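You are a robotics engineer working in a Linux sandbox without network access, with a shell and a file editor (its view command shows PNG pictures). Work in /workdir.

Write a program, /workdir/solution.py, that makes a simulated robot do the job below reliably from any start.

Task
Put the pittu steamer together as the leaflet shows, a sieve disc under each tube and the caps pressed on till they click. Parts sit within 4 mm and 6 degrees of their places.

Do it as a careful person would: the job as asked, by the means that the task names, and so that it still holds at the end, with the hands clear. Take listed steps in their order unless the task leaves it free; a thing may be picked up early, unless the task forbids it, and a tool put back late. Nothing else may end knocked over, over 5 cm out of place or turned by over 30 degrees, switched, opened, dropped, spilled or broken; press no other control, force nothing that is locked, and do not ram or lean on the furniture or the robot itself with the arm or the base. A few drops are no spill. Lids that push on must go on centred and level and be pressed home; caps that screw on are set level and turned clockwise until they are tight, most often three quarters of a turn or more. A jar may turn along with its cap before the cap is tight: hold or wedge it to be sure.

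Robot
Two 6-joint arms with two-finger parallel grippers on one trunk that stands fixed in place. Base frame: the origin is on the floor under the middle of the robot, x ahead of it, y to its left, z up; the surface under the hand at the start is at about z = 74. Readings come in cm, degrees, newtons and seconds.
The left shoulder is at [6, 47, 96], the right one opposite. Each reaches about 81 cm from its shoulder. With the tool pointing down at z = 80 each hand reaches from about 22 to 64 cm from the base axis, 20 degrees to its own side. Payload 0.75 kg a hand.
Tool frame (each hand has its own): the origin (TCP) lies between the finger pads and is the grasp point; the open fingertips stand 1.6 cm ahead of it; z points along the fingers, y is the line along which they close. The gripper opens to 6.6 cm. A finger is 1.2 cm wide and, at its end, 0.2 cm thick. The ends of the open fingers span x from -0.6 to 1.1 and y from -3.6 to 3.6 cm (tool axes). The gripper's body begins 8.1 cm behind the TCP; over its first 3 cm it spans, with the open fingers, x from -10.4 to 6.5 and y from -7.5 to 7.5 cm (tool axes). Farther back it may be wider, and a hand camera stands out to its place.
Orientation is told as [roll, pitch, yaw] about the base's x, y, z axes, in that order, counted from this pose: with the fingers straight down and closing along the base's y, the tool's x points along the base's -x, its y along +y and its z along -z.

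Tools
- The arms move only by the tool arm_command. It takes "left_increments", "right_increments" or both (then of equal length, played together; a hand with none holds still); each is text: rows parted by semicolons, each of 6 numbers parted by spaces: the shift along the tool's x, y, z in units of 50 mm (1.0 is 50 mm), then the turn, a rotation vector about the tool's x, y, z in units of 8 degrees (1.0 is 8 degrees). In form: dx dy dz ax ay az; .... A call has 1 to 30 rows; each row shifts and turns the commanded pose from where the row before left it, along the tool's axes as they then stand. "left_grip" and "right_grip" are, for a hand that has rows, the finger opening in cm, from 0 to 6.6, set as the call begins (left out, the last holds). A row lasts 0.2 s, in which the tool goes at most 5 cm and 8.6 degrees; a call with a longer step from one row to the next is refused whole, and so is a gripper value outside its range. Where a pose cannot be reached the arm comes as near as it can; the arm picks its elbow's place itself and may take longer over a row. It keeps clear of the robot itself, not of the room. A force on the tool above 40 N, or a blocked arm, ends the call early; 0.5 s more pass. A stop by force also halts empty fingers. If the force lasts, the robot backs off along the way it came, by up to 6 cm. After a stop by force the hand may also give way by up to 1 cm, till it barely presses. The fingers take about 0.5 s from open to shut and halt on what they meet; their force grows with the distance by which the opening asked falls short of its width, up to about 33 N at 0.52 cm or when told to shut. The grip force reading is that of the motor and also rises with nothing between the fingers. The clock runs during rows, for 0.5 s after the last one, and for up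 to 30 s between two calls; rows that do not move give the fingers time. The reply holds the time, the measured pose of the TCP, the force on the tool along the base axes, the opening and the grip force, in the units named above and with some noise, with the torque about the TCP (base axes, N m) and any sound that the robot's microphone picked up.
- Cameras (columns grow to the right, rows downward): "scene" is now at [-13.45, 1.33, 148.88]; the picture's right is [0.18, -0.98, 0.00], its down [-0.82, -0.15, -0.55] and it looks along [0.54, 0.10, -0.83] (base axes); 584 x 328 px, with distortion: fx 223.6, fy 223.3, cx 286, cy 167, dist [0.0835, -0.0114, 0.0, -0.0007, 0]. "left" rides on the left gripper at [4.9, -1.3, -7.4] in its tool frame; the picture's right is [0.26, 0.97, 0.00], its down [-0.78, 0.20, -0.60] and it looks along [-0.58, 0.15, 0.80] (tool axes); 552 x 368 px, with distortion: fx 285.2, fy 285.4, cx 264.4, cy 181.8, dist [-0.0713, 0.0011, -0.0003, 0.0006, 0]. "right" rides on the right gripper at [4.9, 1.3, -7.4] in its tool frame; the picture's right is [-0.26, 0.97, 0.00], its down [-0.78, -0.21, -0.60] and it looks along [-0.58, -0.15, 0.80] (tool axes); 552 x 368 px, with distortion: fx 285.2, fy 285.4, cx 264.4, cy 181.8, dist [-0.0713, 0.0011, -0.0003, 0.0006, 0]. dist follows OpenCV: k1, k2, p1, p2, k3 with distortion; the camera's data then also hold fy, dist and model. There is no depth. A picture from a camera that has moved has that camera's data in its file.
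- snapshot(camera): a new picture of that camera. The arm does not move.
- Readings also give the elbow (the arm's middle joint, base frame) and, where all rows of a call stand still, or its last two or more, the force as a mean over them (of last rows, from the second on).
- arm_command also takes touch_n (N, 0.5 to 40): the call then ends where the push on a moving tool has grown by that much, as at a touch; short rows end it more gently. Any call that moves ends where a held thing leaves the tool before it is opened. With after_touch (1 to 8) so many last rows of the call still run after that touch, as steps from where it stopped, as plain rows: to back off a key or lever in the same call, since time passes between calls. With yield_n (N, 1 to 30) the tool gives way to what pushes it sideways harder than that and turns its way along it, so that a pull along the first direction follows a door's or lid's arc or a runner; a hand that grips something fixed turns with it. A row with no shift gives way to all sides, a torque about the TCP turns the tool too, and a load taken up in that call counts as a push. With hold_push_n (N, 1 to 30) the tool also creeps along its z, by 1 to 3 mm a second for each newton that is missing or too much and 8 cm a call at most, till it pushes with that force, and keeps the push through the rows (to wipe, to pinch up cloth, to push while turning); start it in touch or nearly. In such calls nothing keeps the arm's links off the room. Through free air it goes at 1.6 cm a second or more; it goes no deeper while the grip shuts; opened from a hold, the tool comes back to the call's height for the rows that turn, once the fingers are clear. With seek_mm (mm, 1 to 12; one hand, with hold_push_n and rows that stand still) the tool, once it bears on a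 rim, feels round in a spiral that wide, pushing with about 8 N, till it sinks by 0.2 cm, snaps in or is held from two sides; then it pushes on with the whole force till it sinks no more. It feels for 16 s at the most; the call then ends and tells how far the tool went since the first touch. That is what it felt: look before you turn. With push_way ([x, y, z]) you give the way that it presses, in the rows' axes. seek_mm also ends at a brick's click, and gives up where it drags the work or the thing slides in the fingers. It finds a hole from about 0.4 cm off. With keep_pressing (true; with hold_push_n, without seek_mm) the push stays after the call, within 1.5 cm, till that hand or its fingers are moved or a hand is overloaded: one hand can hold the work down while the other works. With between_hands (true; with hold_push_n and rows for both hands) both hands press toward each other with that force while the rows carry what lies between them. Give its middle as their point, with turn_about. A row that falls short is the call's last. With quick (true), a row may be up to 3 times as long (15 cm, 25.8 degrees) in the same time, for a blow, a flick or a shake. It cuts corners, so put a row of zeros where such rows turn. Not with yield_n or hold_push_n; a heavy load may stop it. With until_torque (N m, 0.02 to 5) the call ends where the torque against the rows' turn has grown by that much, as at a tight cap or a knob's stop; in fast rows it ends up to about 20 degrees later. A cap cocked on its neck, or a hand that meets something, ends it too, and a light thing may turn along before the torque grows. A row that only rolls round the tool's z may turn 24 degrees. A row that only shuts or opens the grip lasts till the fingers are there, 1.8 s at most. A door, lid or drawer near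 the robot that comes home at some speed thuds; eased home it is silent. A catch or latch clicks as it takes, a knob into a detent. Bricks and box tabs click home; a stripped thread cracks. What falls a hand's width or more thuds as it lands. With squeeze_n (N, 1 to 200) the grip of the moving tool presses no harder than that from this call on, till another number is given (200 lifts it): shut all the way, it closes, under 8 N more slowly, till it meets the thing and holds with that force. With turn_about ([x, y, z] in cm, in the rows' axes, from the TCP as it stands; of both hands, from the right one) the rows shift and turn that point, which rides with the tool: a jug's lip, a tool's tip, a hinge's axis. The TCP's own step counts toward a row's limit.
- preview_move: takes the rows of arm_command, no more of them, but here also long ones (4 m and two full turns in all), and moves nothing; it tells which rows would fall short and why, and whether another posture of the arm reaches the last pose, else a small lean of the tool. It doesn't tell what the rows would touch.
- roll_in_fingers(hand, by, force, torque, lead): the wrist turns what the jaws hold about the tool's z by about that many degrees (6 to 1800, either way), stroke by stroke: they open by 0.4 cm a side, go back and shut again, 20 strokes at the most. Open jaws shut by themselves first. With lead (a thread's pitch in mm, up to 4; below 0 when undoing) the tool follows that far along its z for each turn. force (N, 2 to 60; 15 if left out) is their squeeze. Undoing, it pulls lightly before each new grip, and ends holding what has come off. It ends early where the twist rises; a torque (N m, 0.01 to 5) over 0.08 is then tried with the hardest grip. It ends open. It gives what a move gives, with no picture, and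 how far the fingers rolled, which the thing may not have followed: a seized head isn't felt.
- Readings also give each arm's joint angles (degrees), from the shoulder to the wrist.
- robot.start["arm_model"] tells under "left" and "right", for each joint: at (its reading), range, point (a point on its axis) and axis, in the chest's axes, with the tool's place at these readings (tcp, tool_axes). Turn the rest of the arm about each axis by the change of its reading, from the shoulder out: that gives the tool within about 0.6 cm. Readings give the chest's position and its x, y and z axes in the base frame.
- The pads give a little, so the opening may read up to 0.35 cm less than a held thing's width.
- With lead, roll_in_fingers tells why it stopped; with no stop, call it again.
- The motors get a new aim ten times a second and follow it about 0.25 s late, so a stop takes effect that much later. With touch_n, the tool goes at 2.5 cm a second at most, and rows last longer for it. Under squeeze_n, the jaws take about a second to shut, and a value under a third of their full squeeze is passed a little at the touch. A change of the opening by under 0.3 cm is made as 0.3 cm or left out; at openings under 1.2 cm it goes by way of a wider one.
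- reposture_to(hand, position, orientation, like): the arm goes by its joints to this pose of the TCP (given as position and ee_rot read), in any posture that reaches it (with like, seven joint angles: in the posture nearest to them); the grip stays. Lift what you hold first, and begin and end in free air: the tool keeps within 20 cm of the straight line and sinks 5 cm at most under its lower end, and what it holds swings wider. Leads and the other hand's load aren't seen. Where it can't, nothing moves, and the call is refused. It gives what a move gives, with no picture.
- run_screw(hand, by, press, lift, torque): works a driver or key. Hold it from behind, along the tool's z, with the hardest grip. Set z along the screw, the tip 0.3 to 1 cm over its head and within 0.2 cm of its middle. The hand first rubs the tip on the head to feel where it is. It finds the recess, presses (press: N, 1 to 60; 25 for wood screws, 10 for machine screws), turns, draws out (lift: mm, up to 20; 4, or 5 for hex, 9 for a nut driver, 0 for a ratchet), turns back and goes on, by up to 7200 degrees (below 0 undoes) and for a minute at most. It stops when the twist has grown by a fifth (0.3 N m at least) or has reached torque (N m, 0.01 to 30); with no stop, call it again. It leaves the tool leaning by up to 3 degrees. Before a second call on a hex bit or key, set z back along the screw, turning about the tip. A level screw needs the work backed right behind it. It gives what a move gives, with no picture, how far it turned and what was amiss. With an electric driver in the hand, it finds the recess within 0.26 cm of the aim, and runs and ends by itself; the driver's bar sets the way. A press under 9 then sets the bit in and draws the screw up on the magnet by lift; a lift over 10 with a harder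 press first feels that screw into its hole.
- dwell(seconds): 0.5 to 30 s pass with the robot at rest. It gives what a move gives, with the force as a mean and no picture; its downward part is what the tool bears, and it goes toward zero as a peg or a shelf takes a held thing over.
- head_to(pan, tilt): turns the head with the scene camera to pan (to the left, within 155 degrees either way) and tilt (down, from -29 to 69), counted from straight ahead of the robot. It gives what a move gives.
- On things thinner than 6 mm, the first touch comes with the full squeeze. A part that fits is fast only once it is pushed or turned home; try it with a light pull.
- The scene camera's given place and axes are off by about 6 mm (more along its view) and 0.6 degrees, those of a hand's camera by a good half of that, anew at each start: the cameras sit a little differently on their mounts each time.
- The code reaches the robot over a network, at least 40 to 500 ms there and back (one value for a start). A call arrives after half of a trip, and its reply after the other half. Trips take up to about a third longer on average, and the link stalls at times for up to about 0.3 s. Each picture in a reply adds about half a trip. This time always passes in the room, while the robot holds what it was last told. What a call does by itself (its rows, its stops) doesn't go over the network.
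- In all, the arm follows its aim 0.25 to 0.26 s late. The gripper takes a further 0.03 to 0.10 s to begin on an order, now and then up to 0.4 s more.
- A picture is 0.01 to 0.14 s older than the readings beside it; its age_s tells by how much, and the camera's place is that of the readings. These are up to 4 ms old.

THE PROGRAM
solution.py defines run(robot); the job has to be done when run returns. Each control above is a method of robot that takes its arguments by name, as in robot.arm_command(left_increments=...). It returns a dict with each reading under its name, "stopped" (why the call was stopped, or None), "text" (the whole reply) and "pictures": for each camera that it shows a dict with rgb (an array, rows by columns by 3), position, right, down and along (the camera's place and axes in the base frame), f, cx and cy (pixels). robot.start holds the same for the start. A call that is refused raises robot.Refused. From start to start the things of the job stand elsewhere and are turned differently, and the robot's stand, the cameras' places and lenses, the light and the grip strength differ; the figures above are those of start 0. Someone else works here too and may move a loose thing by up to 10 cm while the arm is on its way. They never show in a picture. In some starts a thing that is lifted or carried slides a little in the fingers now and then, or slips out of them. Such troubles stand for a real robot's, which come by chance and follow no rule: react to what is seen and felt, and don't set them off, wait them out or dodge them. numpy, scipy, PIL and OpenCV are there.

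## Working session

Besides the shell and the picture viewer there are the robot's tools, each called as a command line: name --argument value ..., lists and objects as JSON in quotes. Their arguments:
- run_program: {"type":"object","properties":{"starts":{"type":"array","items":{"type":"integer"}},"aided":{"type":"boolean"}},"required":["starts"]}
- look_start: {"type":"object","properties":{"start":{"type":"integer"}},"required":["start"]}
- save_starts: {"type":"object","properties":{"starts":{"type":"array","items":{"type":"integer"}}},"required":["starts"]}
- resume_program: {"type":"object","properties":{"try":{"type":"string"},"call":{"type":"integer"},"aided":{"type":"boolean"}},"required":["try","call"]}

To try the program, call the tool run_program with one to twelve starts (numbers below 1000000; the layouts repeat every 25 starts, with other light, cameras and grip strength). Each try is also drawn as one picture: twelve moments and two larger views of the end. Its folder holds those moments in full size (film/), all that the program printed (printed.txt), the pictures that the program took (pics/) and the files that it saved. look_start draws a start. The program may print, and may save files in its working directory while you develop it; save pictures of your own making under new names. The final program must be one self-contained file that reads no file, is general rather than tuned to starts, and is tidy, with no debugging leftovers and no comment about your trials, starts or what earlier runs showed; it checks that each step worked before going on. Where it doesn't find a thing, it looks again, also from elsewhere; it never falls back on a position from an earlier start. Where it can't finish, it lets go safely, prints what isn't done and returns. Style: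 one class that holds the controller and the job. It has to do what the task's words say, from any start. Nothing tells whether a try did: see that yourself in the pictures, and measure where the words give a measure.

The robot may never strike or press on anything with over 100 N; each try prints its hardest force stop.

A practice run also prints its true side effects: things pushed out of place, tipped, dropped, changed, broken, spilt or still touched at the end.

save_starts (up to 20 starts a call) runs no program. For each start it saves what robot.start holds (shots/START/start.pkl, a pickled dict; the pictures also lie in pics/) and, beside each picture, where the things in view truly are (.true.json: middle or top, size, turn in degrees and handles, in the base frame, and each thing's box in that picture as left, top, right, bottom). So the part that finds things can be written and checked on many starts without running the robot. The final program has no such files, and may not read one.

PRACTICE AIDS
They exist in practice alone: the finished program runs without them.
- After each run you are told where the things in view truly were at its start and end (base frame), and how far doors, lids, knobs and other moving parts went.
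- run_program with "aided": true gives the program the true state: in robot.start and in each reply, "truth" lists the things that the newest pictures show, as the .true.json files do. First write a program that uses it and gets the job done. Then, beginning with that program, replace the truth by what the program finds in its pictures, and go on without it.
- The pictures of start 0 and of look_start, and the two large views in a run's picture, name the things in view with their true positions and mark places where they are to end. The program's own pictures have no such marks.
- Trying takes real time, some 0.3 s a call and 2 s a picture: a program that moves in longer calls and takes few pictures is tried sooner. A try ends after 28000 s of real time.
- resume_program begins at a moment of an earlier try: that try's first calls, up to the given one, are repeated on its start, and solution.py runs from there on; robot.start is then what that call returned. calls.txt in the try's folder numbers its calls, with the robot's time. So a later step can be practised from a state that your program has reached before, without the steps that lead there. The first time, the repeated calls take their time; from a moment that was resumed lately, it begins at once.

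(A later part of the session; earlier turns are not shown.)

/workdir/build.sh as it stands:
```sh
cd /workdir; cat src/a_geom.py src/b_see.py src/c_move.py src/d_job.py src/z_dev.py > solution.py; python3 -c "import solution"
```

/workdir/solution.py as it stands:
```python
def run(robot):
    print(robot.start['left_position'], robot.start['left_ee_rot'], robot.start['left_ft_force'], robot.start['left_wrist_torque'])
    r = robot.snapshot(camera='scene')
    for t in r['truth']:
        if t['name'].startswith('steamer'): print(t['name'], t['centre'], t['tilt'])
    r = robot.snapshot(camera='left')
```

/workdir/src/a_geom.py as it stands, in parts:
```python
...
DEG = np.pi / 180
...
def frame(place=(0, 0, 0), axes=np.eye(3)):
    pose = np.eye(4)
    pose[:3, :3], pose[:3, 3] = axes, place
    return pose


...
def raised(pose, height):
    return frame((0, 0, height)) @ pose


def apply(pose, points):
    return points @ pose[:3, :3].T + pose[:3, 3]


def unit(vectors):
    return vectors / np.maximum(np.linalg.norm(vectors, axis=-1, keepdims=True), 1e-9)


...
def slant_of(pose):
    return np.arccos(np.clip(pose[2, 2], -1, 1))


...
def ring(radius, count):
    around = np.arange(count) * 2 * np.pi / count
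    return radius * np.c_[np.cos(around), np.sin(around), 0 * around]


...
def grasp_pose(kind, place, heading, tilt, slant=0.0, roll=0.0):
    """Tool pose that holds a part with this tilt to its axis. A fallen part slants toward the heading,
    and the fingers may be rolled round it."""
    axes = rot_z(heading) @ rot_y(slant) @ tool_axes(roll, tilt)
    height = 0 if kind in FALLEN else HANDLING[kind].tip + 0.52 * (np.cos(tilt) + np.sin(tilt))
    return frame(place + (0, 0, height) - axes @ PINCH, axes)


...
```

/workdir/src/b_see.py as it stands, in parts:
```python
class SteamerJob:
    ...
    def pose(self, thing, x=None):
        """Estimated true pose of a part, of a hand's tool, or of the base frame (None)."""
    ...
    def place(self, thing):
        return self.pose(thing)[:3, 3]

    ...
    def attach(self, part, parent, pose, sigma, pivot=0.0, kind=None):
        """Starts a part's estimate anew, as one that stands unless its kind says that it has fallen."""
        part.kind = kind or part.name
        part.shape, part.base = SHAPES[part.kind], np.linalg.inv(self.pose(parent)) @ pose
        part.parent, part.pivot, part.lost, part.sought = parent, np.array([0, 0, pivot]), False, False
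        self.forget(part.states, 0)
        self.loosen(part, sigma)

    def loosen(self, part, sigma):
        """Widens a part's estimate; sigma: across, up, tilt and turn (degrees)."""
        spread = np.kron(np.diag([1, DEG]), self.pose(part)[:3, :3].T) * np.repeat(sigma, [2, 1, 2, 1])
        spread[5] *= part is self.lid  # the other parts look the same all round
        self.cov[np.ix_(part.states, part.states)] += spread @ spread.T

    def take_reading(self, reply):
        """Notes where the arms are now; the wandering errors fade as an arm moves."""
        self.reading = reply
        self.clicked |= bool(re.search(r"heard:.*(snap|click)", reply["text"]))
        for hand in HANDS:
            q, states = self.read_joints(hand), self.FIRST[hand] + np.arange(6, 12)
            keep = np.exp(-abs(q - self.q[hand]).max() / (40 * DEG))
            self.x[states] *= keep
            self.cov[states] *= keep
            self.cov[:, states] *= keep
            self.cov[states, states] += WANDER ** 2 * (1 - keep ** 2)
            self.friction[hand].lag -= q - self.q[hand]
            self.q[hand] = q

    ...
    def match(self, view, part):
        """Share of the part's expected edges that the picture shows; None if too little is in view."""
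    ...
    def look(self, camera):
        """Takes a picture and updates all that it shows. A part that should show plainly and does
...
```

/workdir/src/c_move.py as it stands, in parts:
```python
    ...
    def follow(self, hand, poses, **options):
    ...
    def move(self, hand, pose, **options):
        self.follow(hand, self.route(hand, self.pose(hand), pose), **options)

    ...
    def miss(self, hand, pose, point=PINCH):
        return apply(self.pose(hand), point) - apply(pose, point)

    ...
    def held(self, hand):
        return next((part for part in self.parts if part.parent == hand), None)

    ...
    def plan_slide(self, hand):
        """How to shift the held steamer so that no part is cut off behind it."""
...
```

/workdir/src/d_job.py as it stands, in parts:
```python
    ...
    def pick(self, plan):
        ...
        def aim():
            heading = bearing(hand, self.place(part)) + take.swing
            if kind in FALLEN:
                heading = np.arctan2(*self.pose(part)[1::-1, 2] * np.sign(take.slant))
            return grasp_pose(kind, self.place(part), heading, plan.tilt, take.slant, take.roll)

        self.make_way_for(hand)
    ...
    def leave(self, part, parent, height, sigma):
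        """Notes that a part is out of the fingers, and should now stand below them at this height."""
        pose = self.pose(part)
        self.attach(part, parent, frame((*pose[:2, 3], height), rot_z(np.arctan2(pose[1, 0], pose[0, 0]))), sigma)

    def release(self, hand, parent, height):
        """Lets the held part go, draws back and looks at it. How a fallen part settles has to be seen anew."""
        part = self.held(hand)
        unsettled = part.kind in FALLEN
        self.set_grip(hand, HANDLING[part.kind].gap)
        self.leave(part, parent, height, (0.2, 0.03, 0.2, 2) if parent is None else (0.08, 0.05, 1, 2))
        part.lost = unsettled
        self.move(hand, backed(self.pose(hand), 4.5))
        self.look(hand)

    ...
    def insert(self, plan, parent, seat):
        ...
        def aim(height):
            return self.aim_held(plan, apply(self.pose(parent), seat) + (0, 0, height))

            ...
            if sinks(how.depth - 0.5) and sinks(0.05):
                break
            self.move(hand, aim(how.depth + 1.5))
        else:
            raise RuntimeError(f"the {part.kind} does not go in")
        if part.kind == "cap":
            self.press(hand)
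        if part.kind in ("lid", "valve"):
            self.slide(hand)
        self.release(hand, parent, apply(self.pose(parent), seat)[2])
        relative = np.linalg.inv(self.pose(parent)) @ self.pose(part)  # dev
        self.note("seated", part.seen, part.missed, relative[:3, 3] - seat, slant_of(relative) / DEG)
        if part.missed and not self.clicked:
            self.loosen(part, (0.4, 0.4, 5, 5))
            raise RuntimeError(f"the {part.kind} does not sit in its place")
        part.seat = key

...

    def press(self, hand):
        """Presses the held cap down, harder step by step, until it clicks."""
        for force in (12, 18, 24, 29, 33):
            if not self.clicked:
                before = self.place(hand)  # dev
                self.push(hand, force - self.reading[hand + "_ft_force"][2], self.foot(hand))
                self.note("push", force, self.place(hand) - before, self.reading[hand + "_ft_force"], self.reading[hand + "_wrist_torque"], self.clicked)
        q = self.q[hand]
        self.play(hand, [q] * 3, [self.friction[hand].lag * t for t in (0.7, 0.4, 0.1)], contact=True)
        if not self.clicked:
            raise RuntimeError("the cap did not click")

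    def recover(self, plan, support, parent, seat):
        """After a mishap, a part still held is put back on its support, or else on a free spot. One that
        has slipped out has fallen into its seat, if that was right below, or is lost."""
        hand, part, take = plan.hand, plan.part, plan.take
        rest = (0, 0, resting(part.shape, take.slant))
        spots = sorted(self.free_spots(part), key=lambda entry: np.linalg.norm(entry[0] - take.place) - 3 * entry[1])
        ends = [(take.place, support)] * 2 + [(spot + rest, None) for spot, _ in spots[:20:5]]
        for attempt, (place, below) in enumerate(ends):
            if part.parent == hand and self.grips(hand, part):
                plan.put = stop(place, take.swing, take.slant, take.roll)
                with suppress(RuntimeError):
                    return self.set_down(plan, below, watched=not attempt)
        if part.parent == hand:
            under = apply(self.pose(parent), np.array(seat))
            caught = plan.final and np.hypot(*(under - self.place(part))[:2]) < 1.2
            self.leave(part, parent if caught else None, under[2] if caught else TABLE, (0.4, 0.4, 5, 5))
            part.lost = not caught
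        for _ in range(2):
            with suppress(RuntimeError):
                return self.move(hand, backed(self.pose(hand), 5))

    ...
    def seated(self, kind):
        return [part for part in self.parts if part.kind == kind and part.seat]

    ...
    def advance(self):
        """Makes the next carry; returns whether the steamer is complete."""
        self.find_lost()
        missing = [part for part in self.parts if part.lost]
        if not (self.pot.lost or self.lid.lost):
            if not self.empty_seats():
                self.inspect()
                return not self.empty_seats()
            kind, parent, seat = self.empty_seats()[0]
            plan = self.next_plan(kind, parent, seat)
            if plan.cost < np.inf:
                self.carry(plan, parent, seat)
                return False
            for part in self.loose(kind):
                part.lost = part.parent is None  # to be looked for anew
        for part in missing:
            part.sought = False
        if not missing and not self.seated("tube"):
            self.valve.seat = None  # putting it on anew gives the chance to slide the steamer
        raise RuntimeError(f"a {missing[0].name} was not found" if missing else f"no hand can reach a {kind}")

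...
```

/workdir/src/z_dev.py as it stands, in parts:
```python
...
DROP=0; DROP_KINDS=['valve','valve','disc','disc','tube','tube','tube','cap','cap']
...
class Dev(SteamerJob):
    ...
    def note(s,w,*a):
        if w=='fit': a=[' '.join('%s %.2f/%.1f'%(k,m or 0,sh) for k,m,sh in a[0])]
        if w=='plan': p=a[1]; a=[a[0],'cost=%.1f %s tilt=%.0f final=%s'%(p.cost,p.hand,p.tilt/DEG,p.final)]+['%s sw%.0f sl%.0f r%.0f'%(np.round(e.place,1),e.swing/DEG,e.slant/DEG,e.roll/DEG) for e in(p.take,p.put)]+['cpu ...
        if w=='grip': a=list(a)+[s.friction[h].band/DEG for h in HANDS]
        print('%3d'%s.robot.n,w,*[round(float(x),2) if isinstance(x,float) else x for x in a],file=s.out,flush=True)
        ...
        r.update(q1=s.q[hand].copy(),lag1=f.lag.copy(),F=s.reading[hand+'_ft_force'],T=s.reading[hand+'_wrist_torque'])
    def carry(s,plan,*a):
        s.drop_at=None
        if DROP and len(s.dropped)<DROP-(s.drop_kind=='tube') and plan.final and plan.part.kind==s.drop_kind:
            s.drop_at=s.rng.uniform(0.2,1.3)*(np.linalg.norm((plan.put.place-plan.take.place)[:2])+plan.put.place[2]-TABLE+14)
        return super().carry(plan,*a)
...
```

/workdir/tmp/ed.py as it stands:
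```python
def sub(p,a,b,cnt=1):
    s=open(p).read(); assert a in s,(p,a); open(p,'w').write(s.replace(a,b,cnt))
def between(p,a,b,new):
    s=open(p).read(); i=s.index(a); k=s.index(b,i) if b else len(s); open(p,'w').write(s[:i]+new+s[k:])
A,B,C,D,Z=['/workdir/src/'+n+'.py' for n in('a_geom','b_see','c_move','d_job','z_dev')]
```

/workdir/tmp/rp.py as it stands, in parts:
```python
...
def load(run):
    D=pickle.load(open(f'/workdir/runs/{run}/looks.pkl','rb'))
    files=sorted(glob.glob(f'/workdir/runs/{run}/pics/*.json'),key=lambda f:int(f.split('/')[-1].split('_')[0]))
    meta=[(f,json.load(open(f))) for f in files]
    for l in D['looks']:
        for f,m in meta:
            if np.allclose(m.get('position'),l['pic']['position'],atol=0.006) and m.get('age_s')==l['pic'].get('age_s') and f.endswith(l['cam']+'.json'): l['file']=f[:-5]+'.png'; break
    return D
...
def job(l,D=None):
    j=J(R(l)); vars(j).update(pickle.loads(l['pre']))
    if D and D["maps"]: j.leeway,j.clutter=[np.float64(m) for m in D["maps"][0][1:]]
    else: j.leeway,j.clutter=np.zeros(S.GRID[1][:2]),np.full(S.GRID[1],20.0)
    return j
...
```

```bash
cd /workdir && sh build.sh && cat > tmp/lv.py <<'EOF'
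from rp import *
np.set_printoptions(precision=2,suppress=True,legacy='1.25')
for d in sorted(glob.glob('/workdir/runs/01[5-9]_start*')+glob.glob('/workdir/runs/020_start*')):
    run=d.split('/')[-1]
    try: D=load(run)
    except Exception: continue
    for l in D['looks']:
        if 'file' not in l or l['cam']=='scene': continue
        P=pickle.loads(l['pre'])['parts']
        if P[1].parent is P[0] and not P[1].seat:
            j=job(l,D); j.verbose=False; j.discover=lambda *a:None; j.search_lid=lambda *a:None
            for p in j.parts:
                if not hasattr(p,'name'): p.name=p.kind; p.sought=False
            j.loosen(j.lid,(0.4,0.3,4,0)); v=j.look(l['cam']); s=j.lid.states
            print(run[4:],'%.1f'%np.degrees(S.slant_of(j.pose(j.lid))),'z%.2f'%j.x[s][2],'sd%.1f'%np.degrees(np.sqrt(j.cov[s,s][3:5].max())),'m%.2f'%j.match(v,j.lid)[0],end=' | ',flush=True); break
EOF
cd tmp && timeout 570 python3 lv.py
```

```text
start0 0.3 z0.05 sd0.3 m0.84 | start5 0.1 z0.00 sd0.3 m0.80 | start1 0.1 z-0.01 sd0.3 m0.72 | start10 0.3 z0.04 sd0.3 m0.84 | start11 0.2 z-0.04 sd0.3 m0.84 | start12 0.3 z0.04 sd0.3 m0.84 | start13 0.1 z0.02 sd0.3 m0.77 | start2 0.3 z0.09 sd0.3 m0.89 | start3 0.2 z-0.02 sd0.3 m0.80 | start4 0.1 z0.04 sd0.3 m0.81 | start6 0.3 z0.08 sd0.3 m0.79 | start7 0.1 z0.04 sd0.2 m0.80 | start8 0.2 z-0.00 sd0.3 m0.76 | start9 0.2 z0.05 sd0.3 m0.87 | start14 0.4 z0.08 sd0.3 m0.81 | start15 0.0 z0.05 sd0.3 m0.87 | start16 0.2 z0.01 sd0.3 m0.82 | start17 0.2 z-0.00 sd0.3 m0.83 | start18 0.2 z0.01 sd0.3 m0.83 | start19 0.1 z-0.02 sd0.3 m0.77 | start20 0.2 z0.04 sd0.3 m0.79 | start21 0.1 z0.03 sd0.3 m0.83 | start22 0.3 z0.02 sd0.3 m0.80 | start23 0.1 z0.01 sd0.3 m0.81 | start24 0.2 z-0.01 sd0.3 m0.85 | start9 0.4 z0.07 sd0.3 m0.88 | start27 0.4 z0.07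 sd0.3 m0.85 | start28 0.1 z-0.01 sd0.3 m0.84 | start29 0.1 z0.01 sd0.3 m0.82 | start33 0.1 z-0.01 sd0.3 m0.78 | start36 0.1 z0.04 sd0.3 m0.84 | start38 0.1 z0.05 sd0.2 m0.80 | start40 0.4 z0.04 sd0.3 m0.87 | start44 0.2 z0.00 sd0.3 m0.79 | start45 0.2 z-0.01 sd0.3 m0.78 | start46 0.2 z0.04 sd0.3 m0.80 | start51 0.2 z0.07 sd0.3 m0.87 | start50 0.2 z0.06 sd0.3 m0.81 | start55 0.3 z-0.03 sd0.4 m0.75 | start56 0.4 z0.05 sd0.3 m0.82 | start57 0.2 z0.03 sd0.3 m0.84 | start60 0.3 z0.05 sd0.3 m0.87 | start62 0.5 z0.07 sd0.3 m0.88 | start64 0.4 z0.08 sd0.3 m0.86 | start66 0.1 z0.02 sd0.3 m0.82 | start67 0.3 z-0.06 sd0.3 m0.85 | start68 0.2 z0.04 sd0.3 m0.87 | start73 0.2 z-0.02 sd0.3 m0.80 | start74 0.5 z0.00 sd0.3 m0.81 | start75 0.5 z0.08 sd0.3 m0.89 | start77 0.4 z0.08 sd0.3 m0.91 | start80 0.3 z0.02 sd0.4 m0.80 | start81 0.3 z0.06 sd0.3 m0.84 | start82 0.1 z0.02 sd0.2 m0.80 | start85 0.5 z0.06 sd0.3 m0.90 | start87 0.5 z0.07 sd0.3 m0.91 | start89 0.4 z0.06 sd0.3 m0.87 | start91 0.1 z0.02 sd0.3 m0.81 | start92 0.2 z-0.02 sd0.3 m0.83 | 
```

```bash
cd /workdir && cat > tmp/e35.py <<'EOF'
from ed import *
sub(D,'''        self.leave(part, parent, height, (0.2, 0.03, 0.2, 2) if parent is None else (0.08, 0.05, 1, 2))
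''','''        sigma = (0.2, 0.03, 0.2, 2) if parent is None else (0.4, 0.3, 4, 2) if part is self.lid else (0.08, 0.05, 1, 2)
        self.leave(part, parent, height, sigma)
''')
between(D,'''            self.slide(hand)
''','''    def press(''','''            self.slide(hand, aim(0))
        self.release(hand, parent, apply(self.pose(parent), seat)[2])
        found = np.linalg.inv(self.pose(parent) @ frame(seat)) @ self.pose(part)
        self.note("seated", part.seen, part.missed, found[:3, 3], slant_of(found) / DEG)
        askew = part is self.lid and (not part.seen or slant_of(found) > 3 * DEG or found[2, 3] > 0.35)
        if askew:
            self.loosen(self.pot, (1.5, 0, 0, 0))
        if askew or (part.missed and not self.clicked):
            self.loosen(part, (0.4, 0.4, 5, 5))
            raise RuntimeError(f"the {part.kind} does not sit in its place")
        part.seat = key

    def slide(self, hand, start):
        """Slides the steamer aside by its held lid or valve, where a part is cut off behind it. The hand
        bears down lightly, and more where it is found to rise."""
        shift, pot, sink = self.plan_slide(hand), self.pose(self.pot), 0.1
        self.note("slide", shift)
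        if shift is None:
            return
        try:
            for stage in np.array_split(np.linspace(0, 1, 30)[:, None] * (shift + 0.8 * unit(shift)), 6):
                self.follow(hand, [frame(step - (0, 0, sink)) @ start for step in stage], contact=True)
                sink += max(self.miss(hand, start)[2], 0)
                self.note("slid", self.miss(hand, start), sink, self.reading[hand + "_ft_force"])
        finally:
            pot[:2, 3] = self.place(self.held(hand))[:2]
            self.attach(self.pot, None, pot, (0.3, 0.03, 0.2, 0))
            self.loosen(self.lid, (0, 0, 0, 4))

''')
sub(D,'''            return grasp_pose(kind, self.place(part), heading, plan.tilt, take.slant, take.roll)
''','''            place = apply(self.pose(part), np.array([0, 0, how.tip])) - (0, 0, how.tip)
            return grasp_pose(kind, place, heading, plan.tilt, take.slant, take.roll)
''')
sub(D,'''        ends = [(take.place, support)] * 2 + [(spot + rest, None) for spot, _ in spots[:20:5]]
''','''        ends = [] if support and support.lost else [(take.place, support)] * 2
        ends += [(spot + rest, None) for spot, _ in spots[:20:5]]
''')
sub(Z,"    def carry(s,plan,*a):",'''    def slide(s,hand,start):
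        if LIFT and s.held(hand) is s.lid and not s.dropped:
            s.dropped.append(1); d=ring(1.6,7)[s.rng.integers(7)]
            s.move(hand,raised(start,1.3),contact=True); s.move(hand,frame(d+(0,0,1.0))@start,contact=True); s.note('DROP askew',d); return
        super().slide(hand,start)
    def carry(s,plan,*a):''')
sub(Z,"DROP=0;","LIFT=1; DROP=0;")
EOF
PYTHONPATH=tmp python3 tmp/e35.py && sh build.sh
```

```text
(no output)
```

run_program --starts '[109,36,26,28,55,44]' --aided true

```text
start 109: the program ran to its end; ended at 146 s after 73 calls; force stops 0; side effects: none; picture: runs/024_start109/film.png
truly, at the start (base frame, cm): steamer pot middle [44.0, 4.5, 78.4], turned 90.0 degrees; steamer lid middle [53.1, 26.6, 77.0], turned 110.0 degrees; valve weight middle [57.4, 7.0, 75.2], turned 4.0 degrees; sieve disc middle [29.1, 1.6, 75.2], turned 174.0 degrees; pittu tube middle [60.4, -18.8, 80.2], turned -173.0 degrees; sieve disc middle [53.4, -11.1, 75.2], turned -21.0 degrees; pittu tube middle [40.4, -11.4, 80.2], turned -134.0 degrees; sieve disc middle [32.8, -30.1, 75.2], turned 49.0 degrees; pittu tube middle [65.4, 3.7, 80.2], turned -3.0 degrees; tube cap middle [32.2, -18.6, 75.7], turned -1.0 degrees; tube cap middle [50.4, -28.2, 75.7], turned 71.0 degrees; tube cap middle [41.5, -28.9, 75.7], turned -22.0 degrees; brass cockerel middle [36.0, -37.9, 77.4], turned -90.0 degrees; ribbed stem middle [34.0, -45.0, 76.1], turned 90.0 degrees
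truly, at the end (base frame, cm): steamer pot middle [43.8, 4.4, 78.4], turned 90.0 degrees; steamer lid middle [43.6, 4.5, 85.0], turned 57.0 degrees; valve weight middle [57.4, 7.0, 75.2], turned 4.0 degrees; sieve disc middle [29.1, 1.6, 75.2], turned 174.0 degrees; pittu tube middle [60.4, -18.8, 80.2], turned -173.0 degrees; sieve disc middle [53.4, -11.1, 75.2], turned -21.0 degrees; pittu tube middle [40.4, -11.4, 80.2], turned -134.0 degrees; sieve disc middle [32.8, -30.1, 75.2], turned 49.0 degrees; pittu tube middle [65.4, 3.7, 80.2], turned -3.0 degrees; tube cap middle [32.2, -18.6, 75.7], turned -1.0 degrees; tube cap middle [50.4, -28.2, 75.7], turned 71.0 degrees; tube cap middle [41.5, -28.9, 75.7], turned -22.0 degrees; bulbous stem middle [34.0, -52.0, 76.8], turned 90.0 degrees; ribbed stem middle [34.0, -45.0, 76.1], turned 90.0 degrees; brass cockerel middle [36.0, -37.9, 77.4], turned -90.0 degrees; five-armed crown middle [49.1, -46.5, 75.1], turned -90.0 degrees
Stopped, because no hand can reach a valve. Not in place: valve, disc, disc, disc, tube, tube, tube, cap, cap, cap.
cpu 23

start 36: the program ran to its end; ended at 1203 s after 557 calls; force stops 0; side effects: none; picture: runs/024_start36/film.png
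truly, at the start (base frame, cm): steamer pot middle [46.5, 5.8, 78.4], turned 86.0 degrees; steamer lid middle [47.9, 29.5, 77.0], turned -69.0 degrees; valve weight middle [33.2, 17.1, 75.2], turned -18.0 degrees; sieve disc middle [26.2, 7.5, 75.2], turned -29.0 degrees; pittu tube middle [62.5, -29.9, 80.2], turned 131.0 degrees; sieve disc middle [60.9, 2.2, 75.2], turned 20.0 degrees; pittu tube middle [52.4, -11.7, 80.2], turned -85.0 degrees; sieve disc middle [54.1, -29.8, 75.2], turned 12.0 degrees; pittu tube middle [60.8, -17.9, 80.2], turned 58.0 degrees; tube cap middle [32.0, -20.5, 75.7], turned 6.0 degrees; tube cap middle [41.4, -14.8, 75.7], turned 63.0 degrees; tube cap middle [43.5, -27.2, 75.7], turned -7.0 degrees; brass cockerel middle [36.0, -37.9, 77.4], turned -90.0 degrees; ribbed stem middle [34.0, -45.0, 76.1], turned 90.0 degrees
truly, at the end (base frame, cm): steamer pot middle [38.6, 18.0, 78.4], turned 91.0 degrees; steamer lid middle [38.6, 18.1, 85.0], turned -88.0 degrees; valve weight middle [38.6, 18.1, 88.0], turned -21.0 degrees; pittu tube middle [36.3, 13.7, 89.6], turned 175.0 degrees; pittu tube middle [43.7, 18.3, 89.6], turned -51.0 degrees; pittu tube middle [35.9, 22.3, 89.6], turned 96.0 degrees; tube cap middle [36.3, 13.7, 96.4], turned 41.0 degrees; tube cap middle [43.7, 18.3, 96.4], turned 98.0 degrees; tube cap middle [35.9, 22.3, 96.4], turned 48.0 degrees; bulbous stem middle [34.0, -52.0, 76.8], turned 90.0 degrees; ribbed stem middle [34.0, -45.0, 76.1], turned 90.0 degrees; brass cockerel middle [36.0, -37.9, 77.4], turned -90.0 degrees; five-armed crown middle [49.1, -46.5, 75.1], turned -90.0 degrees; lamp foot middle [44.0, -66.0, 83.1], turned 90.0 degrees
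The steamer is put together.
cpu 126

start 26: the program ran to its end; ended at 1037 s after 508 calls; force stops 0; side effects: none; picture: runs/024_start26/film.png
truly, at the start (base frame, cm): steamer pot middle [49.0, 14.5, 78.4], turned 90.0 degrees; steamer lid middle [59.5, 35.8, 77.0], turned 103.0 degrees; valve weight middle [34.6, 23.3, 75.2], turned 106.0 degrees; sieve disc middle [28.6, 12.3, 75.2], turned 98.0 degrees; pittu tube middle [64.7, 0.9, 80.2], turned -162.0 degrees; sieve disc middle [58.7, -7.1, 75.2], turned 113.0 degrees; pittu tube middle [58.2, -21.4, 80.2], turned -4.0 degrees; sieve disc middle [48.5, -2.3, 75.2], turned -38.0 degrees; pittu tube middle [67.2, -15.9, 80.2], turned -63.0 degrees; tube cap middle [64.0, 10.1, 75.7], turned -28.0 degrees; tube cap middle [38.3, -2.2, 75.7], turned 57.0 degrees; tube cap middle [37.8, -19.4, 75.7], turned -93.0 degrees; brass cockerel middle [41.0, -27.9, 77.4], turned -90.0 degrees; ribbed stem middle [39.0, -35.0, 76.1], turned 90.0 degrees; bulbous stem middle [39.0, -42.0, 76.8], turned 90.0 degrees; five-armed crown middle [54.1, -36.5, 75.1], turned -90.0 degrees
truly, at the end (base frame, cm): steamer pot middle [51.1, 26.0, 78.4], turned 90.0 degrees; steamer lid middle [51.2, 26.0, 85.0], turned 65.0 degrees; valve weight middle [51.3, 26.0, 88.0], turned 122.0 degrees; pittu tube middle [46.7, 28.1, 89.6], turned -135.0 degrees; pittu tube middle [55.4, 28.8, 89.6], turned 71.0 degrees; pittu tube middle [51.6, 20.9, 89.6], turned -9.0 degrees; tube cap middle [55.4, 28.8, 96.4], turned 0.0 degrees; tube cap middle [51.6, 20.9, 96.4], turned 84.0 degrees; tube cap middle [46.7, 28.1, 96.4], turned -18.0 degrees; bulbous stem middle [39.0, -42.0, 76.8], turned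 90.0 degrees; ribbed stem middle [39.0, -35.0, 76.1], turned 90.0 degrees; lamp foot middle [49.0, -56.0, 83.1], turned 90.0 degrees; brass cockerel middle [41.0, -27.9, 77.4], turned -90.0 degrees; oil cup middle [39.0, -70.0, 75.1], turned 90.0 degrees; five-armed crown middle [54.1, -36.5, 75.1], turned -90.0 degrees; oil cup middle [49.4, -70.0, 75.1], turned 90.0 degrees
The steamer is put together.
cpu 120

start 28: the program ran to its end; ended at 842 s after 472 calls; force stops 0; side effects: none; picture: runs/024_start28/film.png
truly, at the start (base frame, cm): steamer pot middle [46.1, 14.4, 78.4], turned 89.0 degrees; steamer lid middle [53.9, 36.6, 77.0], turned -94.0 degrees; valve weight middle [33.9, 33.4, 75.2], turned 50.0 degrees; sieve disc middle [27.7, 17.8, 75.2], turned -125.0 degrees; pittu tube middle [63.1, 18.7, 80.2], turned -92.0 degrees; sieve disc middle [53.0, -19.5, 75.2], turned 87.0 degrees; pittu tube middle [58.7, -11.5, 80.2], turned 108.0 degrees; sieve disc middle [30.9, -8.0, 75.2], turned -124.0 degrees; pittu tube middle [67.5, -23.5, 80.2], turned -13.0 degrees; tube cap middle [46.6, -3.3, 75.7], turned -43.0 degrees; tube cap middle [61.0, 5.6, 75.7], turned 19.0 degrees; tube cap middle [27.2, -20.1, 75.7], turned -28.0 degrees; brass cockerel middle [36.0, -27.9, 77.4], turned -90.0 degrees; ribbed stem middle [34.0, -35.0, 76.1], turned 90.0 degrees; bulbous stem middle [34.0, -42.0, 76.8], turned 90.0 degrees; five-armed crown middle [49.1, -36.5, 75.1], turned -90.0 degrees
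truly, at the end (base frame, cm): steamer pot middle [44.8, 18.4, 78.4], turned 84.0 degrees; steamer lid middle [44.8, 18.5, 85.0], turned -82.0 degrees; valve weight middle [44.7, 18.5, 88.0], turned 40.0 degrees; pittu tube middle [49.8, 19.3, 89.6], turned -99.0 degrees; pittu tube middle [42.9, 13.7, 89.6], turned 158.0 degrees; pittu tube middle [41.6, 22.5, 89.6], turned 57.0 degrees; tube cap middle [42.9, 13.7, 96.4], turned -35.0 degrees; tube cap middle [49.8, 19.3, 96.4], turned 38.0 degrees; tube cap middle [41.6, 22.5, 96.4], turned 17.0 degrees; bulbous stem middle [34.0, -42.0, 76.8], turned 90.0 degrees; ribbed stem middle [34.0, -35.0, 76.1], turned 90.0 degrees; lamp foot middle [44.0, -56.0, 83.1], turned 90.0 degrees; brass cockerel middle [36.0, -27.9, 77.4], turned -90.0 degrees; five-armed crown middle [49.1, -36.5, 75.1], turned -90.0 degrees; oil cup middle [34.0, -70.0, 75.1], turned 90.0 degrees; oil cup middle [44.4, -70.0, 75.1], turned 90.0 degrees
The steamer is put together.
cpu 86

start 55: the program ran to its end; ended at 824 s after 455 calls; force stops 0; side effects: none; picture: runs/024_start55/film.png
truly, at the start (base frame, cm): steamer pot middle [43.7, 27.0, 78.4], turned 91.0 degrees; steamer lid middle [47.8, 48.4, 77.0], turned -170.0 degrees; valve weight middle [28.5, 37.1, 75.2], turned 54.0 degrees; sieve disc middle [58.4, 25.0, 75.2], turned -66.0 degrees; pittu tube middle [28.6, 11.8, 80.2], turned -63.0 degrees; sieve disc middle [36.1, -6.6, 75.2], turned 161.0 degrees; pittu tube middle [43.4, 10.4, 80.2], turned -53.0 degrees; sieve disc middle [54.4, 2.0, 75.2], turned 162.0 degrees; pittu tube middle [62.7, -15.5, 80.2], turned 116.0 degrees; tube cap middle [56.0, -5.9, 75.7], turned -93.0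 degrees; tube cap middle [45.1, 0.7, 75.7], turned 94.0 degrees; tube cap middle [48.4, -9.8, 75.7], turned 88.0 degrees; brass cockerel middle [36.0, -17.9, 77.4], turned -90.0 degrees; ribbed stem middle [34.0, -25.0, 76.1], turned 90.0 degrees; five-armed crown middle [49.1, -26.5, 75.1], turned -90.0 degrees; bulbous stem middle [34.0, -32.0, 76.8], turned 90.0 degrees
truly, at the end (base frame, cm): steamer pot middle [40.6, 24.4, 78.4], turned 90.0 degrees; steamer lid middle [40.5, 24.3, 85.0], turned 173.0 degrees; valve weight middle [40.6, 24.2, 88.0], turned 29.0 degrees; pittu tube middle [39.9, 19.2, 89.6], turned -45.0 degrees; pittu tube middle [45.2, 26.3, 89.6], turned -37.0 degrees; pittu tube middle [36.4, 27.3, 89.6], turned 170.0 degrees; tube cap middle [36.4, 27.3, 96.4], turned -66.0 degrees; tube cap middle [45.2, 26.3, 96.4], turned 116.0 degrees; tube cap middle [39.9, 19.2, 96.4], turned 114.0 degrees; bulbous stem middle [34.0, -32.0, 76.8], turned 90.0 degrees; lamp foot middle [44.0, -46.0, 83.1], turned 90.0 degrees; oil cup middle [34.0, -60.0, 75.1], turned 90.0 degrees; oil cup middle [44.4, -60.0, 75.1], turned 90.0 degrees; ribbed stem middle [34.0, -25.0, 76.1], turned 90.0 degrees; oil cup middle [39.2, -67.6, 75.1], turned 90.0 degrees; oil cup middle [54.8, -60.0, 75.1], turned 90.0 degrees
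The steamer is put together.
cpu 67

start 44: the program ran to its end; ended at 1010 s after 492 calls; force stops 0; side effects: none; picture: runs/024_start44/film.png
truly, at the start (base frame, cm): steamer pot middle [48.6, 14.1, 78.4], turned 93.0 degrees; steamer lid middle [56.9, 36.6, 77.0], turned -15.0 degrees; valve weight middle [42.2, 33.8, 75.2], turned -48.0 degrees; sieve disc middle [31.1, 9.8, 75.2], turned 78.0 degrees; pittu tube middle [66.3, 0.1, 80.2], turned -81.0 degrees; sieve disc middle [31.7, -7.3, 75.2], turned 111.0 degrees; pittu tube middle [67.3, -11.8, 80.2], turned -176.0 degrees; sieve disc middle [42.0, -2.5, 75.2], turned 28.0 degrees; pittu tube middle [52.6, -19.5, 80.2], turned -126.0 degrees; tube cap middle [51.7, -0.6, 75.7], turned 91.0 degrees; tube cap middle [53.6, -10.6, 75.7], turned 83.0 degrees; tube cap middle [31.5, -15.8, 75.7], turned -40.0 degrees; brass cockerel middle [41.0, -27.9, 77.4], turned -90.0 degrees; ribbed stem middle [39.0, -35.0, 76.1], turned 90.0 degrees; bulbous stem middle [39.0, -42.0, 76.8], turned 90.0 degrees; five-armed crown middle [54.1, -36.5, 75.1], turned -90.0 degrees
truly, at the end (base frame, cm): steamer pot middle [48.6, 14.1, 78.4], turned 93.0 degrees; steamer lid middle [48.6, 14.0, 85.0], turned -52.0 degrees; valve weight middle [48.6, 14.0, 88.0], turned -72.0 degrees; pittu tube middle [43.9, 15.9, 89.6], turned -9.0 degrees; pittu tube middle [52.7, 17.1, 89.6], turned -131.0 degrees; pittu tube middle [49.3, 8.9, 89.6], turned -93.0 degrees; tube cap middle [43.9, 15.9, 96.4], turned 102.0 degrees; tube cap middle [52.7, 17.1, 96.4], turned 121.0 degrees; tube cap middle [49.3, 8.9, 96.4], turned -13.0 degrees; bulbous stem middle [39.0, -42.0, 76.8], turned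 90.0 degrees; ribbed stem middle [39.0, -35.0, 76.1], turned 90.0 degrees; lamp foot middle [49.0, -56.0, 83.1], turned 90.0 degrees; brass cockerel middle [41.0, -27.9, 77.4], turned -90.0 degrees; oil cup middle [39.0, -70.0, 75.1], turned 90.0 degrees; five-armed crown middle [54.1, -36.5, 75.1], turned -90.0 degrees; oil cup middle [49.4, -70.0, 75.1], turned 90.0 degrees
The steamer is put together.
cpu 98
```

```bash
cd /workdir && for d in runs/024_start*; do echo == $d; grep -E "DROP|MISHAP|TROUBLE| slid|seated" $d/log.txt | awk '$1<175' | cut -c1-110 | head -22; done
```

```text
== runs/024_start109
 59 DROP askew [-1.44 -0.69  0.  ]
 62 seated True False [ 0.44 -0.    0.06] 0.03
 62 TROUBLE no hand can reach a valve
 65 TROUBLE no hand can reach a valve
 67 TROUBLE no hand can reach a valve
 69 TROUBLE no hand can reach a valve
 71 TROUBLE no hand can reach a valve
== runs/024_start26
 72 DROP askew [-1.44 -0.69  0.  ]
 75 seated True False [1.54 0.47 0.6 ] 9.3
 75 MISHAP the lid does not sit in its place
 76 TROUBLE the lid does not sit in its place
 95 slide [ 2.08 11.82  0.  ]
 96 slid [-0.03  0.8  -0.07] 0.1 [7.2, -9.3, -2.8]
 97 slid [ 0.27  3.01 -0.07] 0.1 [7.8, -8.9, -2.9]
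 98 slid [ 0.74  5.22 -0.07] 0.1 [7.1, -6.7, -3.2]
 99 slid [ 1.18  7.32 -0.07] 0.1 [7.0, -8.0, -3.2]
100 slid [ 1.51  9.61 -0.07] 0.1 [7.2, -6.5, -4.2]
101 slid [ 2.03 11.73 -0.07] 0.1 [7.4, -5.0, -4.1]
104 seated True False [-0.26 -0.35 -0.07] 0.25
124 slide None
127 seated True False [-0.04  0.05 -0.02] 0.45
150 seated True False [ 0.09  0.   -0.  ] 0.16
173 seated True False [-0.03  0.1  -0.06] 0.48
== runs/024_start28
 62 DROP askew [1.6 0.  0. ]
 65 seated True False [-1.28  0.24  0.59] 6.76
 65 MISHAP the lid does not sit in its place
 66 TROUBLE the lid does not sit in its place
 85 slide [-0.76  4.33  0.  ]
 86 slid [-0.13  0.32  0.03] 0.13 [7.7, -9.1, -2.7]
 87 slid [-0.53  0.94  0.01] 0.14 [7.5, -8.3, -1.6]
 88 slid [-0.78  1.69  0.04] 0.18 [6.6, -8.1, -1.8]
 89 slid [-0.92  2.49  0.04] 0.21 [7.3, -8.7, -1.9]
 90 slid [-1.08  3.41  0.02] 0.23 [6.6, -9.0, -2.0]
 91 slid [-1.25  4.22  0.01] 0.24 [5.7, -7.8, -2.3]
 94 seated True False [-0.24 -0.34 -0.01] 0.22
114 slide None
117 seated True False [ 0.03 -0.05 -0.01] 0.16
141 seated True False [ 0.13  0.03 -0.02] 0.45
163 seated True False [-0.01 -0.03 -0.02] 0.39
== runs/024_start36
 63 DROP askew [ 1.   -1.25  0.  ]
 66 seated True False [-0.66  1.19  0.58] 7.54
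 66 MISHAP the lid does not sit in its place
 67 TROUBLE the lid does not sit in its place
 85 slide [-5.64 -2.05  0.  ]
 86 slid [-0.18  0.04  0.03] 0.13 [12.4, -9.7, 0.2]
 87 slid [-0.89  0.08  0.04] 0.17 [12.4, -8.4, -0.3]
 88 slid [-1.94 -0.31  0.03] 0.21 [11.2, -7.9, 0.4]
 89 slid [-2.89 -0.68  0.04] 0.25 [11.3, -7.7, 0.2]
 90 slid [-4.1  -1.16  0.03] 0.28 [11.2, -7.8, 0.3]
 91 slid [-5.3  -1.63 -0.01] 0.28 [9.5, -7.2, 0.6]
 94 seated True False [ 0.37  0.36 -0.01] 0.14
114 slide [-2.43 13.79  0.  ]
115 slid [-0.56  1.52  0.17] 0.27 [5.1, -9.4, -1.7]
116 slid [-1.11  3.87  0.14] 0.41 [4.7, -9.9, -1.0]
117 slid [-1.49  6.36  0.04] 0.45 [5.5, -9.1, -0.9]
118 slid [-1.9   8.84  0.1 ] 0.56 [5.3, -8.2, -1.0]
119 slid [-2.36 11.41  0.03] 0.59 [4.6, -7.2, -1.1]
120 slid [-2.72 13.95  0.06] 0.65 [4.8, -7.2, -1.3]
123 seated False True [-0.94  0.03  0.  ] 0.2
123 MISHAP the valve does not sit in its place
124 TROUBLE the valve does not sit in its place
== runs/024_start44
 59 DROP askew [-0.36 -1.56  0.  ]
 62 seated True False [0.75 1.28 0.59] 8.19
 62 MISHAP the lid does not sit in its place
 63 TROUBLE the lid does not sit in its place
 82 slide None
 85 seated True False [0.02 0.05 0.01] 0.08
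 91 MISHAP the valve is not where it was
 92 TROUBLE the valve is not where it was
118 slide None
121 seated True False [-0.03  0.   -0.02] 0.17
142 seated True False [ 0.1   0.01 -0.05] 0.39
166 seated True False [ 0.11 -0.05 -0.04] 0.76
== runs/024_start55
 65 DROP askew [1.6 0.  0. ]
 68 seated True False [-1.55  0.76  0.63] 9.47
 68 MISHAP the lid does not sit in its place
 69 TROUBLE the lid does not sit in its place
 90 slide [-3.37 -2.83  0.  ]
 91 slid [-0.09 -0.05  0.01] 0.11 [8.5, -0.8, -3.4]
 92 slid [-0.7  -0.5  -0.01] 0.11 [7.9, -1.0, -4.0]
 93 slid [-1.38 -1.16  0.  ] 0.11 [5.8, -0.9, -3.9]
 94 slid [-2.11 -1.68  0.01] 0.12 [7.8, -1.3, -3.8]
 95 slid [-2.65 -2.2   0.  ] 0.12 [7.9, -1.7, -3.2]
 96 slid [-3.21 -2.67  0.  ] 0.13 [8.7, -1.0, -3.0]
 99 seated True False [0.35 0.34 0.  ] 0.21
120 slide None
123 seated True False [ 0.04  0.07 -0.02] 0.05
152 seated True False [ 0.11  0.09 -0.  ] 0.2
```

```bash
cd /workdir && cat > tmp/e36.py <<'EOF'
from ed import *
sub(B,'''    def take_reading(self, reply):''','''    def centre(self, part):
        """Kalman update for a part that is known to lie centred on its parent."""
        own = part.states[:2]
        gain = self.cov[:, own] @ np.linalg.inv(self.cov[np.ix_(own, own)] + 0.1 ** 2 * np.eye(2))
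        self.x -= gain @ (self.x[own] + part.base[:2, 3] @ part.base[:2, :2])
        self.cov -= gain @ self.cov[own]

    def take_reading(self, reply):''')
sub(D,'''            raise RuntimeError(f"the {part.kind} does not sit in its place")
        part.seat = key
''','''            raise RuntimeError(f"the {part.kind} does not sit in its place")
        if part is self.lid:
            self.centre(part)
            self.note("centred", (np.linalg.inv(self.pose(parent)) @ self.pose(part))[:3, 3])
        part.seat = key
''')
sub(D,"self.slide(hand, aim(0))","self.slide(hand, aim(0), parent)")
sub(D,"def slide(self, hand, start):","def slide(self, hand, start, parent):")
sub(D,'''            pot[:2, 3] = self.place(self.held(hand))[:2]
            self.attach(self.pot, None, pot, (0.3, 0.03, 0.2, 0))
''','''            pot[:2, 3] += (self.place(self.held(hand)) - self.place(parent))[:2]
            self.attach(self.pot, None, pot, (0.5, 0.03, 0.2, 0))
''')
sub(D,'''        if not missing and not self.seated("tube"):
            self.valve.seat = None  # putting it on anew gives the chance to slide the steamer
''','''        if not missing and not self.seated("tube"):  # putting the top part on anew lets the hand slide the steamer
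            (self.valve if self.valve.parent else self.lid).seat = None
''')
sub(Z,"def slide(s,hand,start):","def slide(s,hand,start,parent):")
sub(Z,"super().slide(hand,start)","super().slide(hand,start,parent)")
EOF
PYTHONPATH=tmp python3 tmp/e36.py && sh build.sh && sed -n '/^ *12[0-9] /p;/^ *1[34][0-9] /p' runs/024_start36/log.txt | grep -v travel | cut -c1-170 | head -50
```

```text
120 slid [-2.72 13.95  0.06] 0.65 [4.8, -7.2, -1.3]
123 fit pot 1.00/0.1 lid 0.81/0.6 valve 0.04/1.0 disc 1.00/0.9 tube 0.73/0.5
123 fit pot 1.00/0.1 lid 0.81/0.6 disc 1.00/0.9 tube 0.73/0.5
123   true pot[38.6, 17.9, 78.4] t0/0 e[0.61 0.3  0.05] valve[38.6, 18.1, 88.0] t0/0 e[0.72 0.61 0.02]
123 seated False True [-0.94  0.03  0.  ] 0.2
123 MISHAP the valve does not sit in its place
124 TROUBLE the valve does not sit in its place
124 plan valve cost=0.0 left tilt=0 final=True [39.3 18.7 86.8] sw0 sl0 r0 [38.9 17.9 86.8] sw0 sl0 r0 cpu 26
127 fit pot 1.00/0.1 lid 0.81/0.7 valve 1.00/1.0 disc 0.97/0.9
127   true pot[38.6, 17.9, 78.4] t0/0 e[0.6  0.3  0.05] valve[38.6, 18.1, 88.0] t0/3 e[ 0.38 -0.24 -0.32]
129 fit pot 0.98/0.1 lid 0.81/0.5 valve 1.00/1.0 disc 1.00/0.9
129   true pot[38.6, 17.9, 78.4] t0/0 e[0.6  0.31 0.05] valve[38.6, 18.1, 88.0] t0/1 e[ 0.35 -0.22 -0.16]
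130 pickmiss [ 0.02  0.15 -0.01]
131 grip valve 2.05 33.5 [0.24 0.71 0.36 0.12 0.11 0.22] [0.26 0.61 0.36 0.11 0.11 0.28]
133 fit pot 0.99/0.1 lid 0.79/0.5 valve 1.00/0.5 disc 0.97/0.9
133   true pot[38.6, 18.0, 78.4] t0/0 e[0.6  0.22 0.05] valve*[38.7, 18.3, 90.4] t1/1 e[ 0.28 -0.25 -0.14] in[0.23 0.05 2.25]
136 fit pot 1.00/0.1 lid 0.81/0.6 valve 1.00/0.5 disc 0.97/0.9
136   true pot[38.6, 18.0, 78.4] t0/0 e[0.57 0.22 0.05] valve*[38.6, 18.2, 95.6] t1/0 e[ 0.27 -0.22 -0.13] in[0.24 0.03 2.25]
140 lower 2.1 [-0.03  0.02  0.09] [-0.7, -0.3, 2.2]
141 fit pot 1.00/0.1 lid 0.81/0.5 valve 1.00/0.5 disc 0.97/0.9
141   true pot[38.6, 18.0, 78.4] t0/0 e[0.58 0.24 0.06] valve*[38.5, 18.1, 90.3] t1/1 e[ 0.29 -0.17 -0.11] in[0.25 0.02 2.24]
142 lower 0.9 [-0.03 -0.02  0.05] [0.5, -0.2, 2.2]
143 lower 0.05 [-0.01  0.01  0.01] [0.3, 0.8, 1.5]
143 slide None
146 fit pot 1.00/0.1 lid 0.82/0.6 valve 0.96/1.0 disc 1.00/0.9
146   true pot[38.6, 18.0, 78.4] t0/0 e[0.58 0.25 0.06] valve[38.6, 18.1, 88.0] t0/0 e[ 0.23 -0.17 -0.01]
146 seated True False [ 0.01 -0.03 -0.03] 0.34
146 plan disc cost=3.8 left tilt=0 final=True [26.5  7.3 74. ] sw45 sl0 r0 [44.  18.2 83.2] sw0 sl0 r0 cpu 30
149 fit lid 1.00/0.0 disc 1.00/1.0 disc 1.00/0.9
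149   true pot[38.6, 18.0, 78.4] t0/0 e[0.59 0.28 0.06]
```

```bash
cd /workdir && sed -i 's/^LIFT=1;/LIFT=0;/' src/z_dev.py && sh build.sh && grep -n "^LIFT" src/z_dev.py
```

```text
6:LIFT=0; DROP=0; DROP_KINDS=['valve','valve','disc','disc','tube','tube','tube','cap','cap']
```

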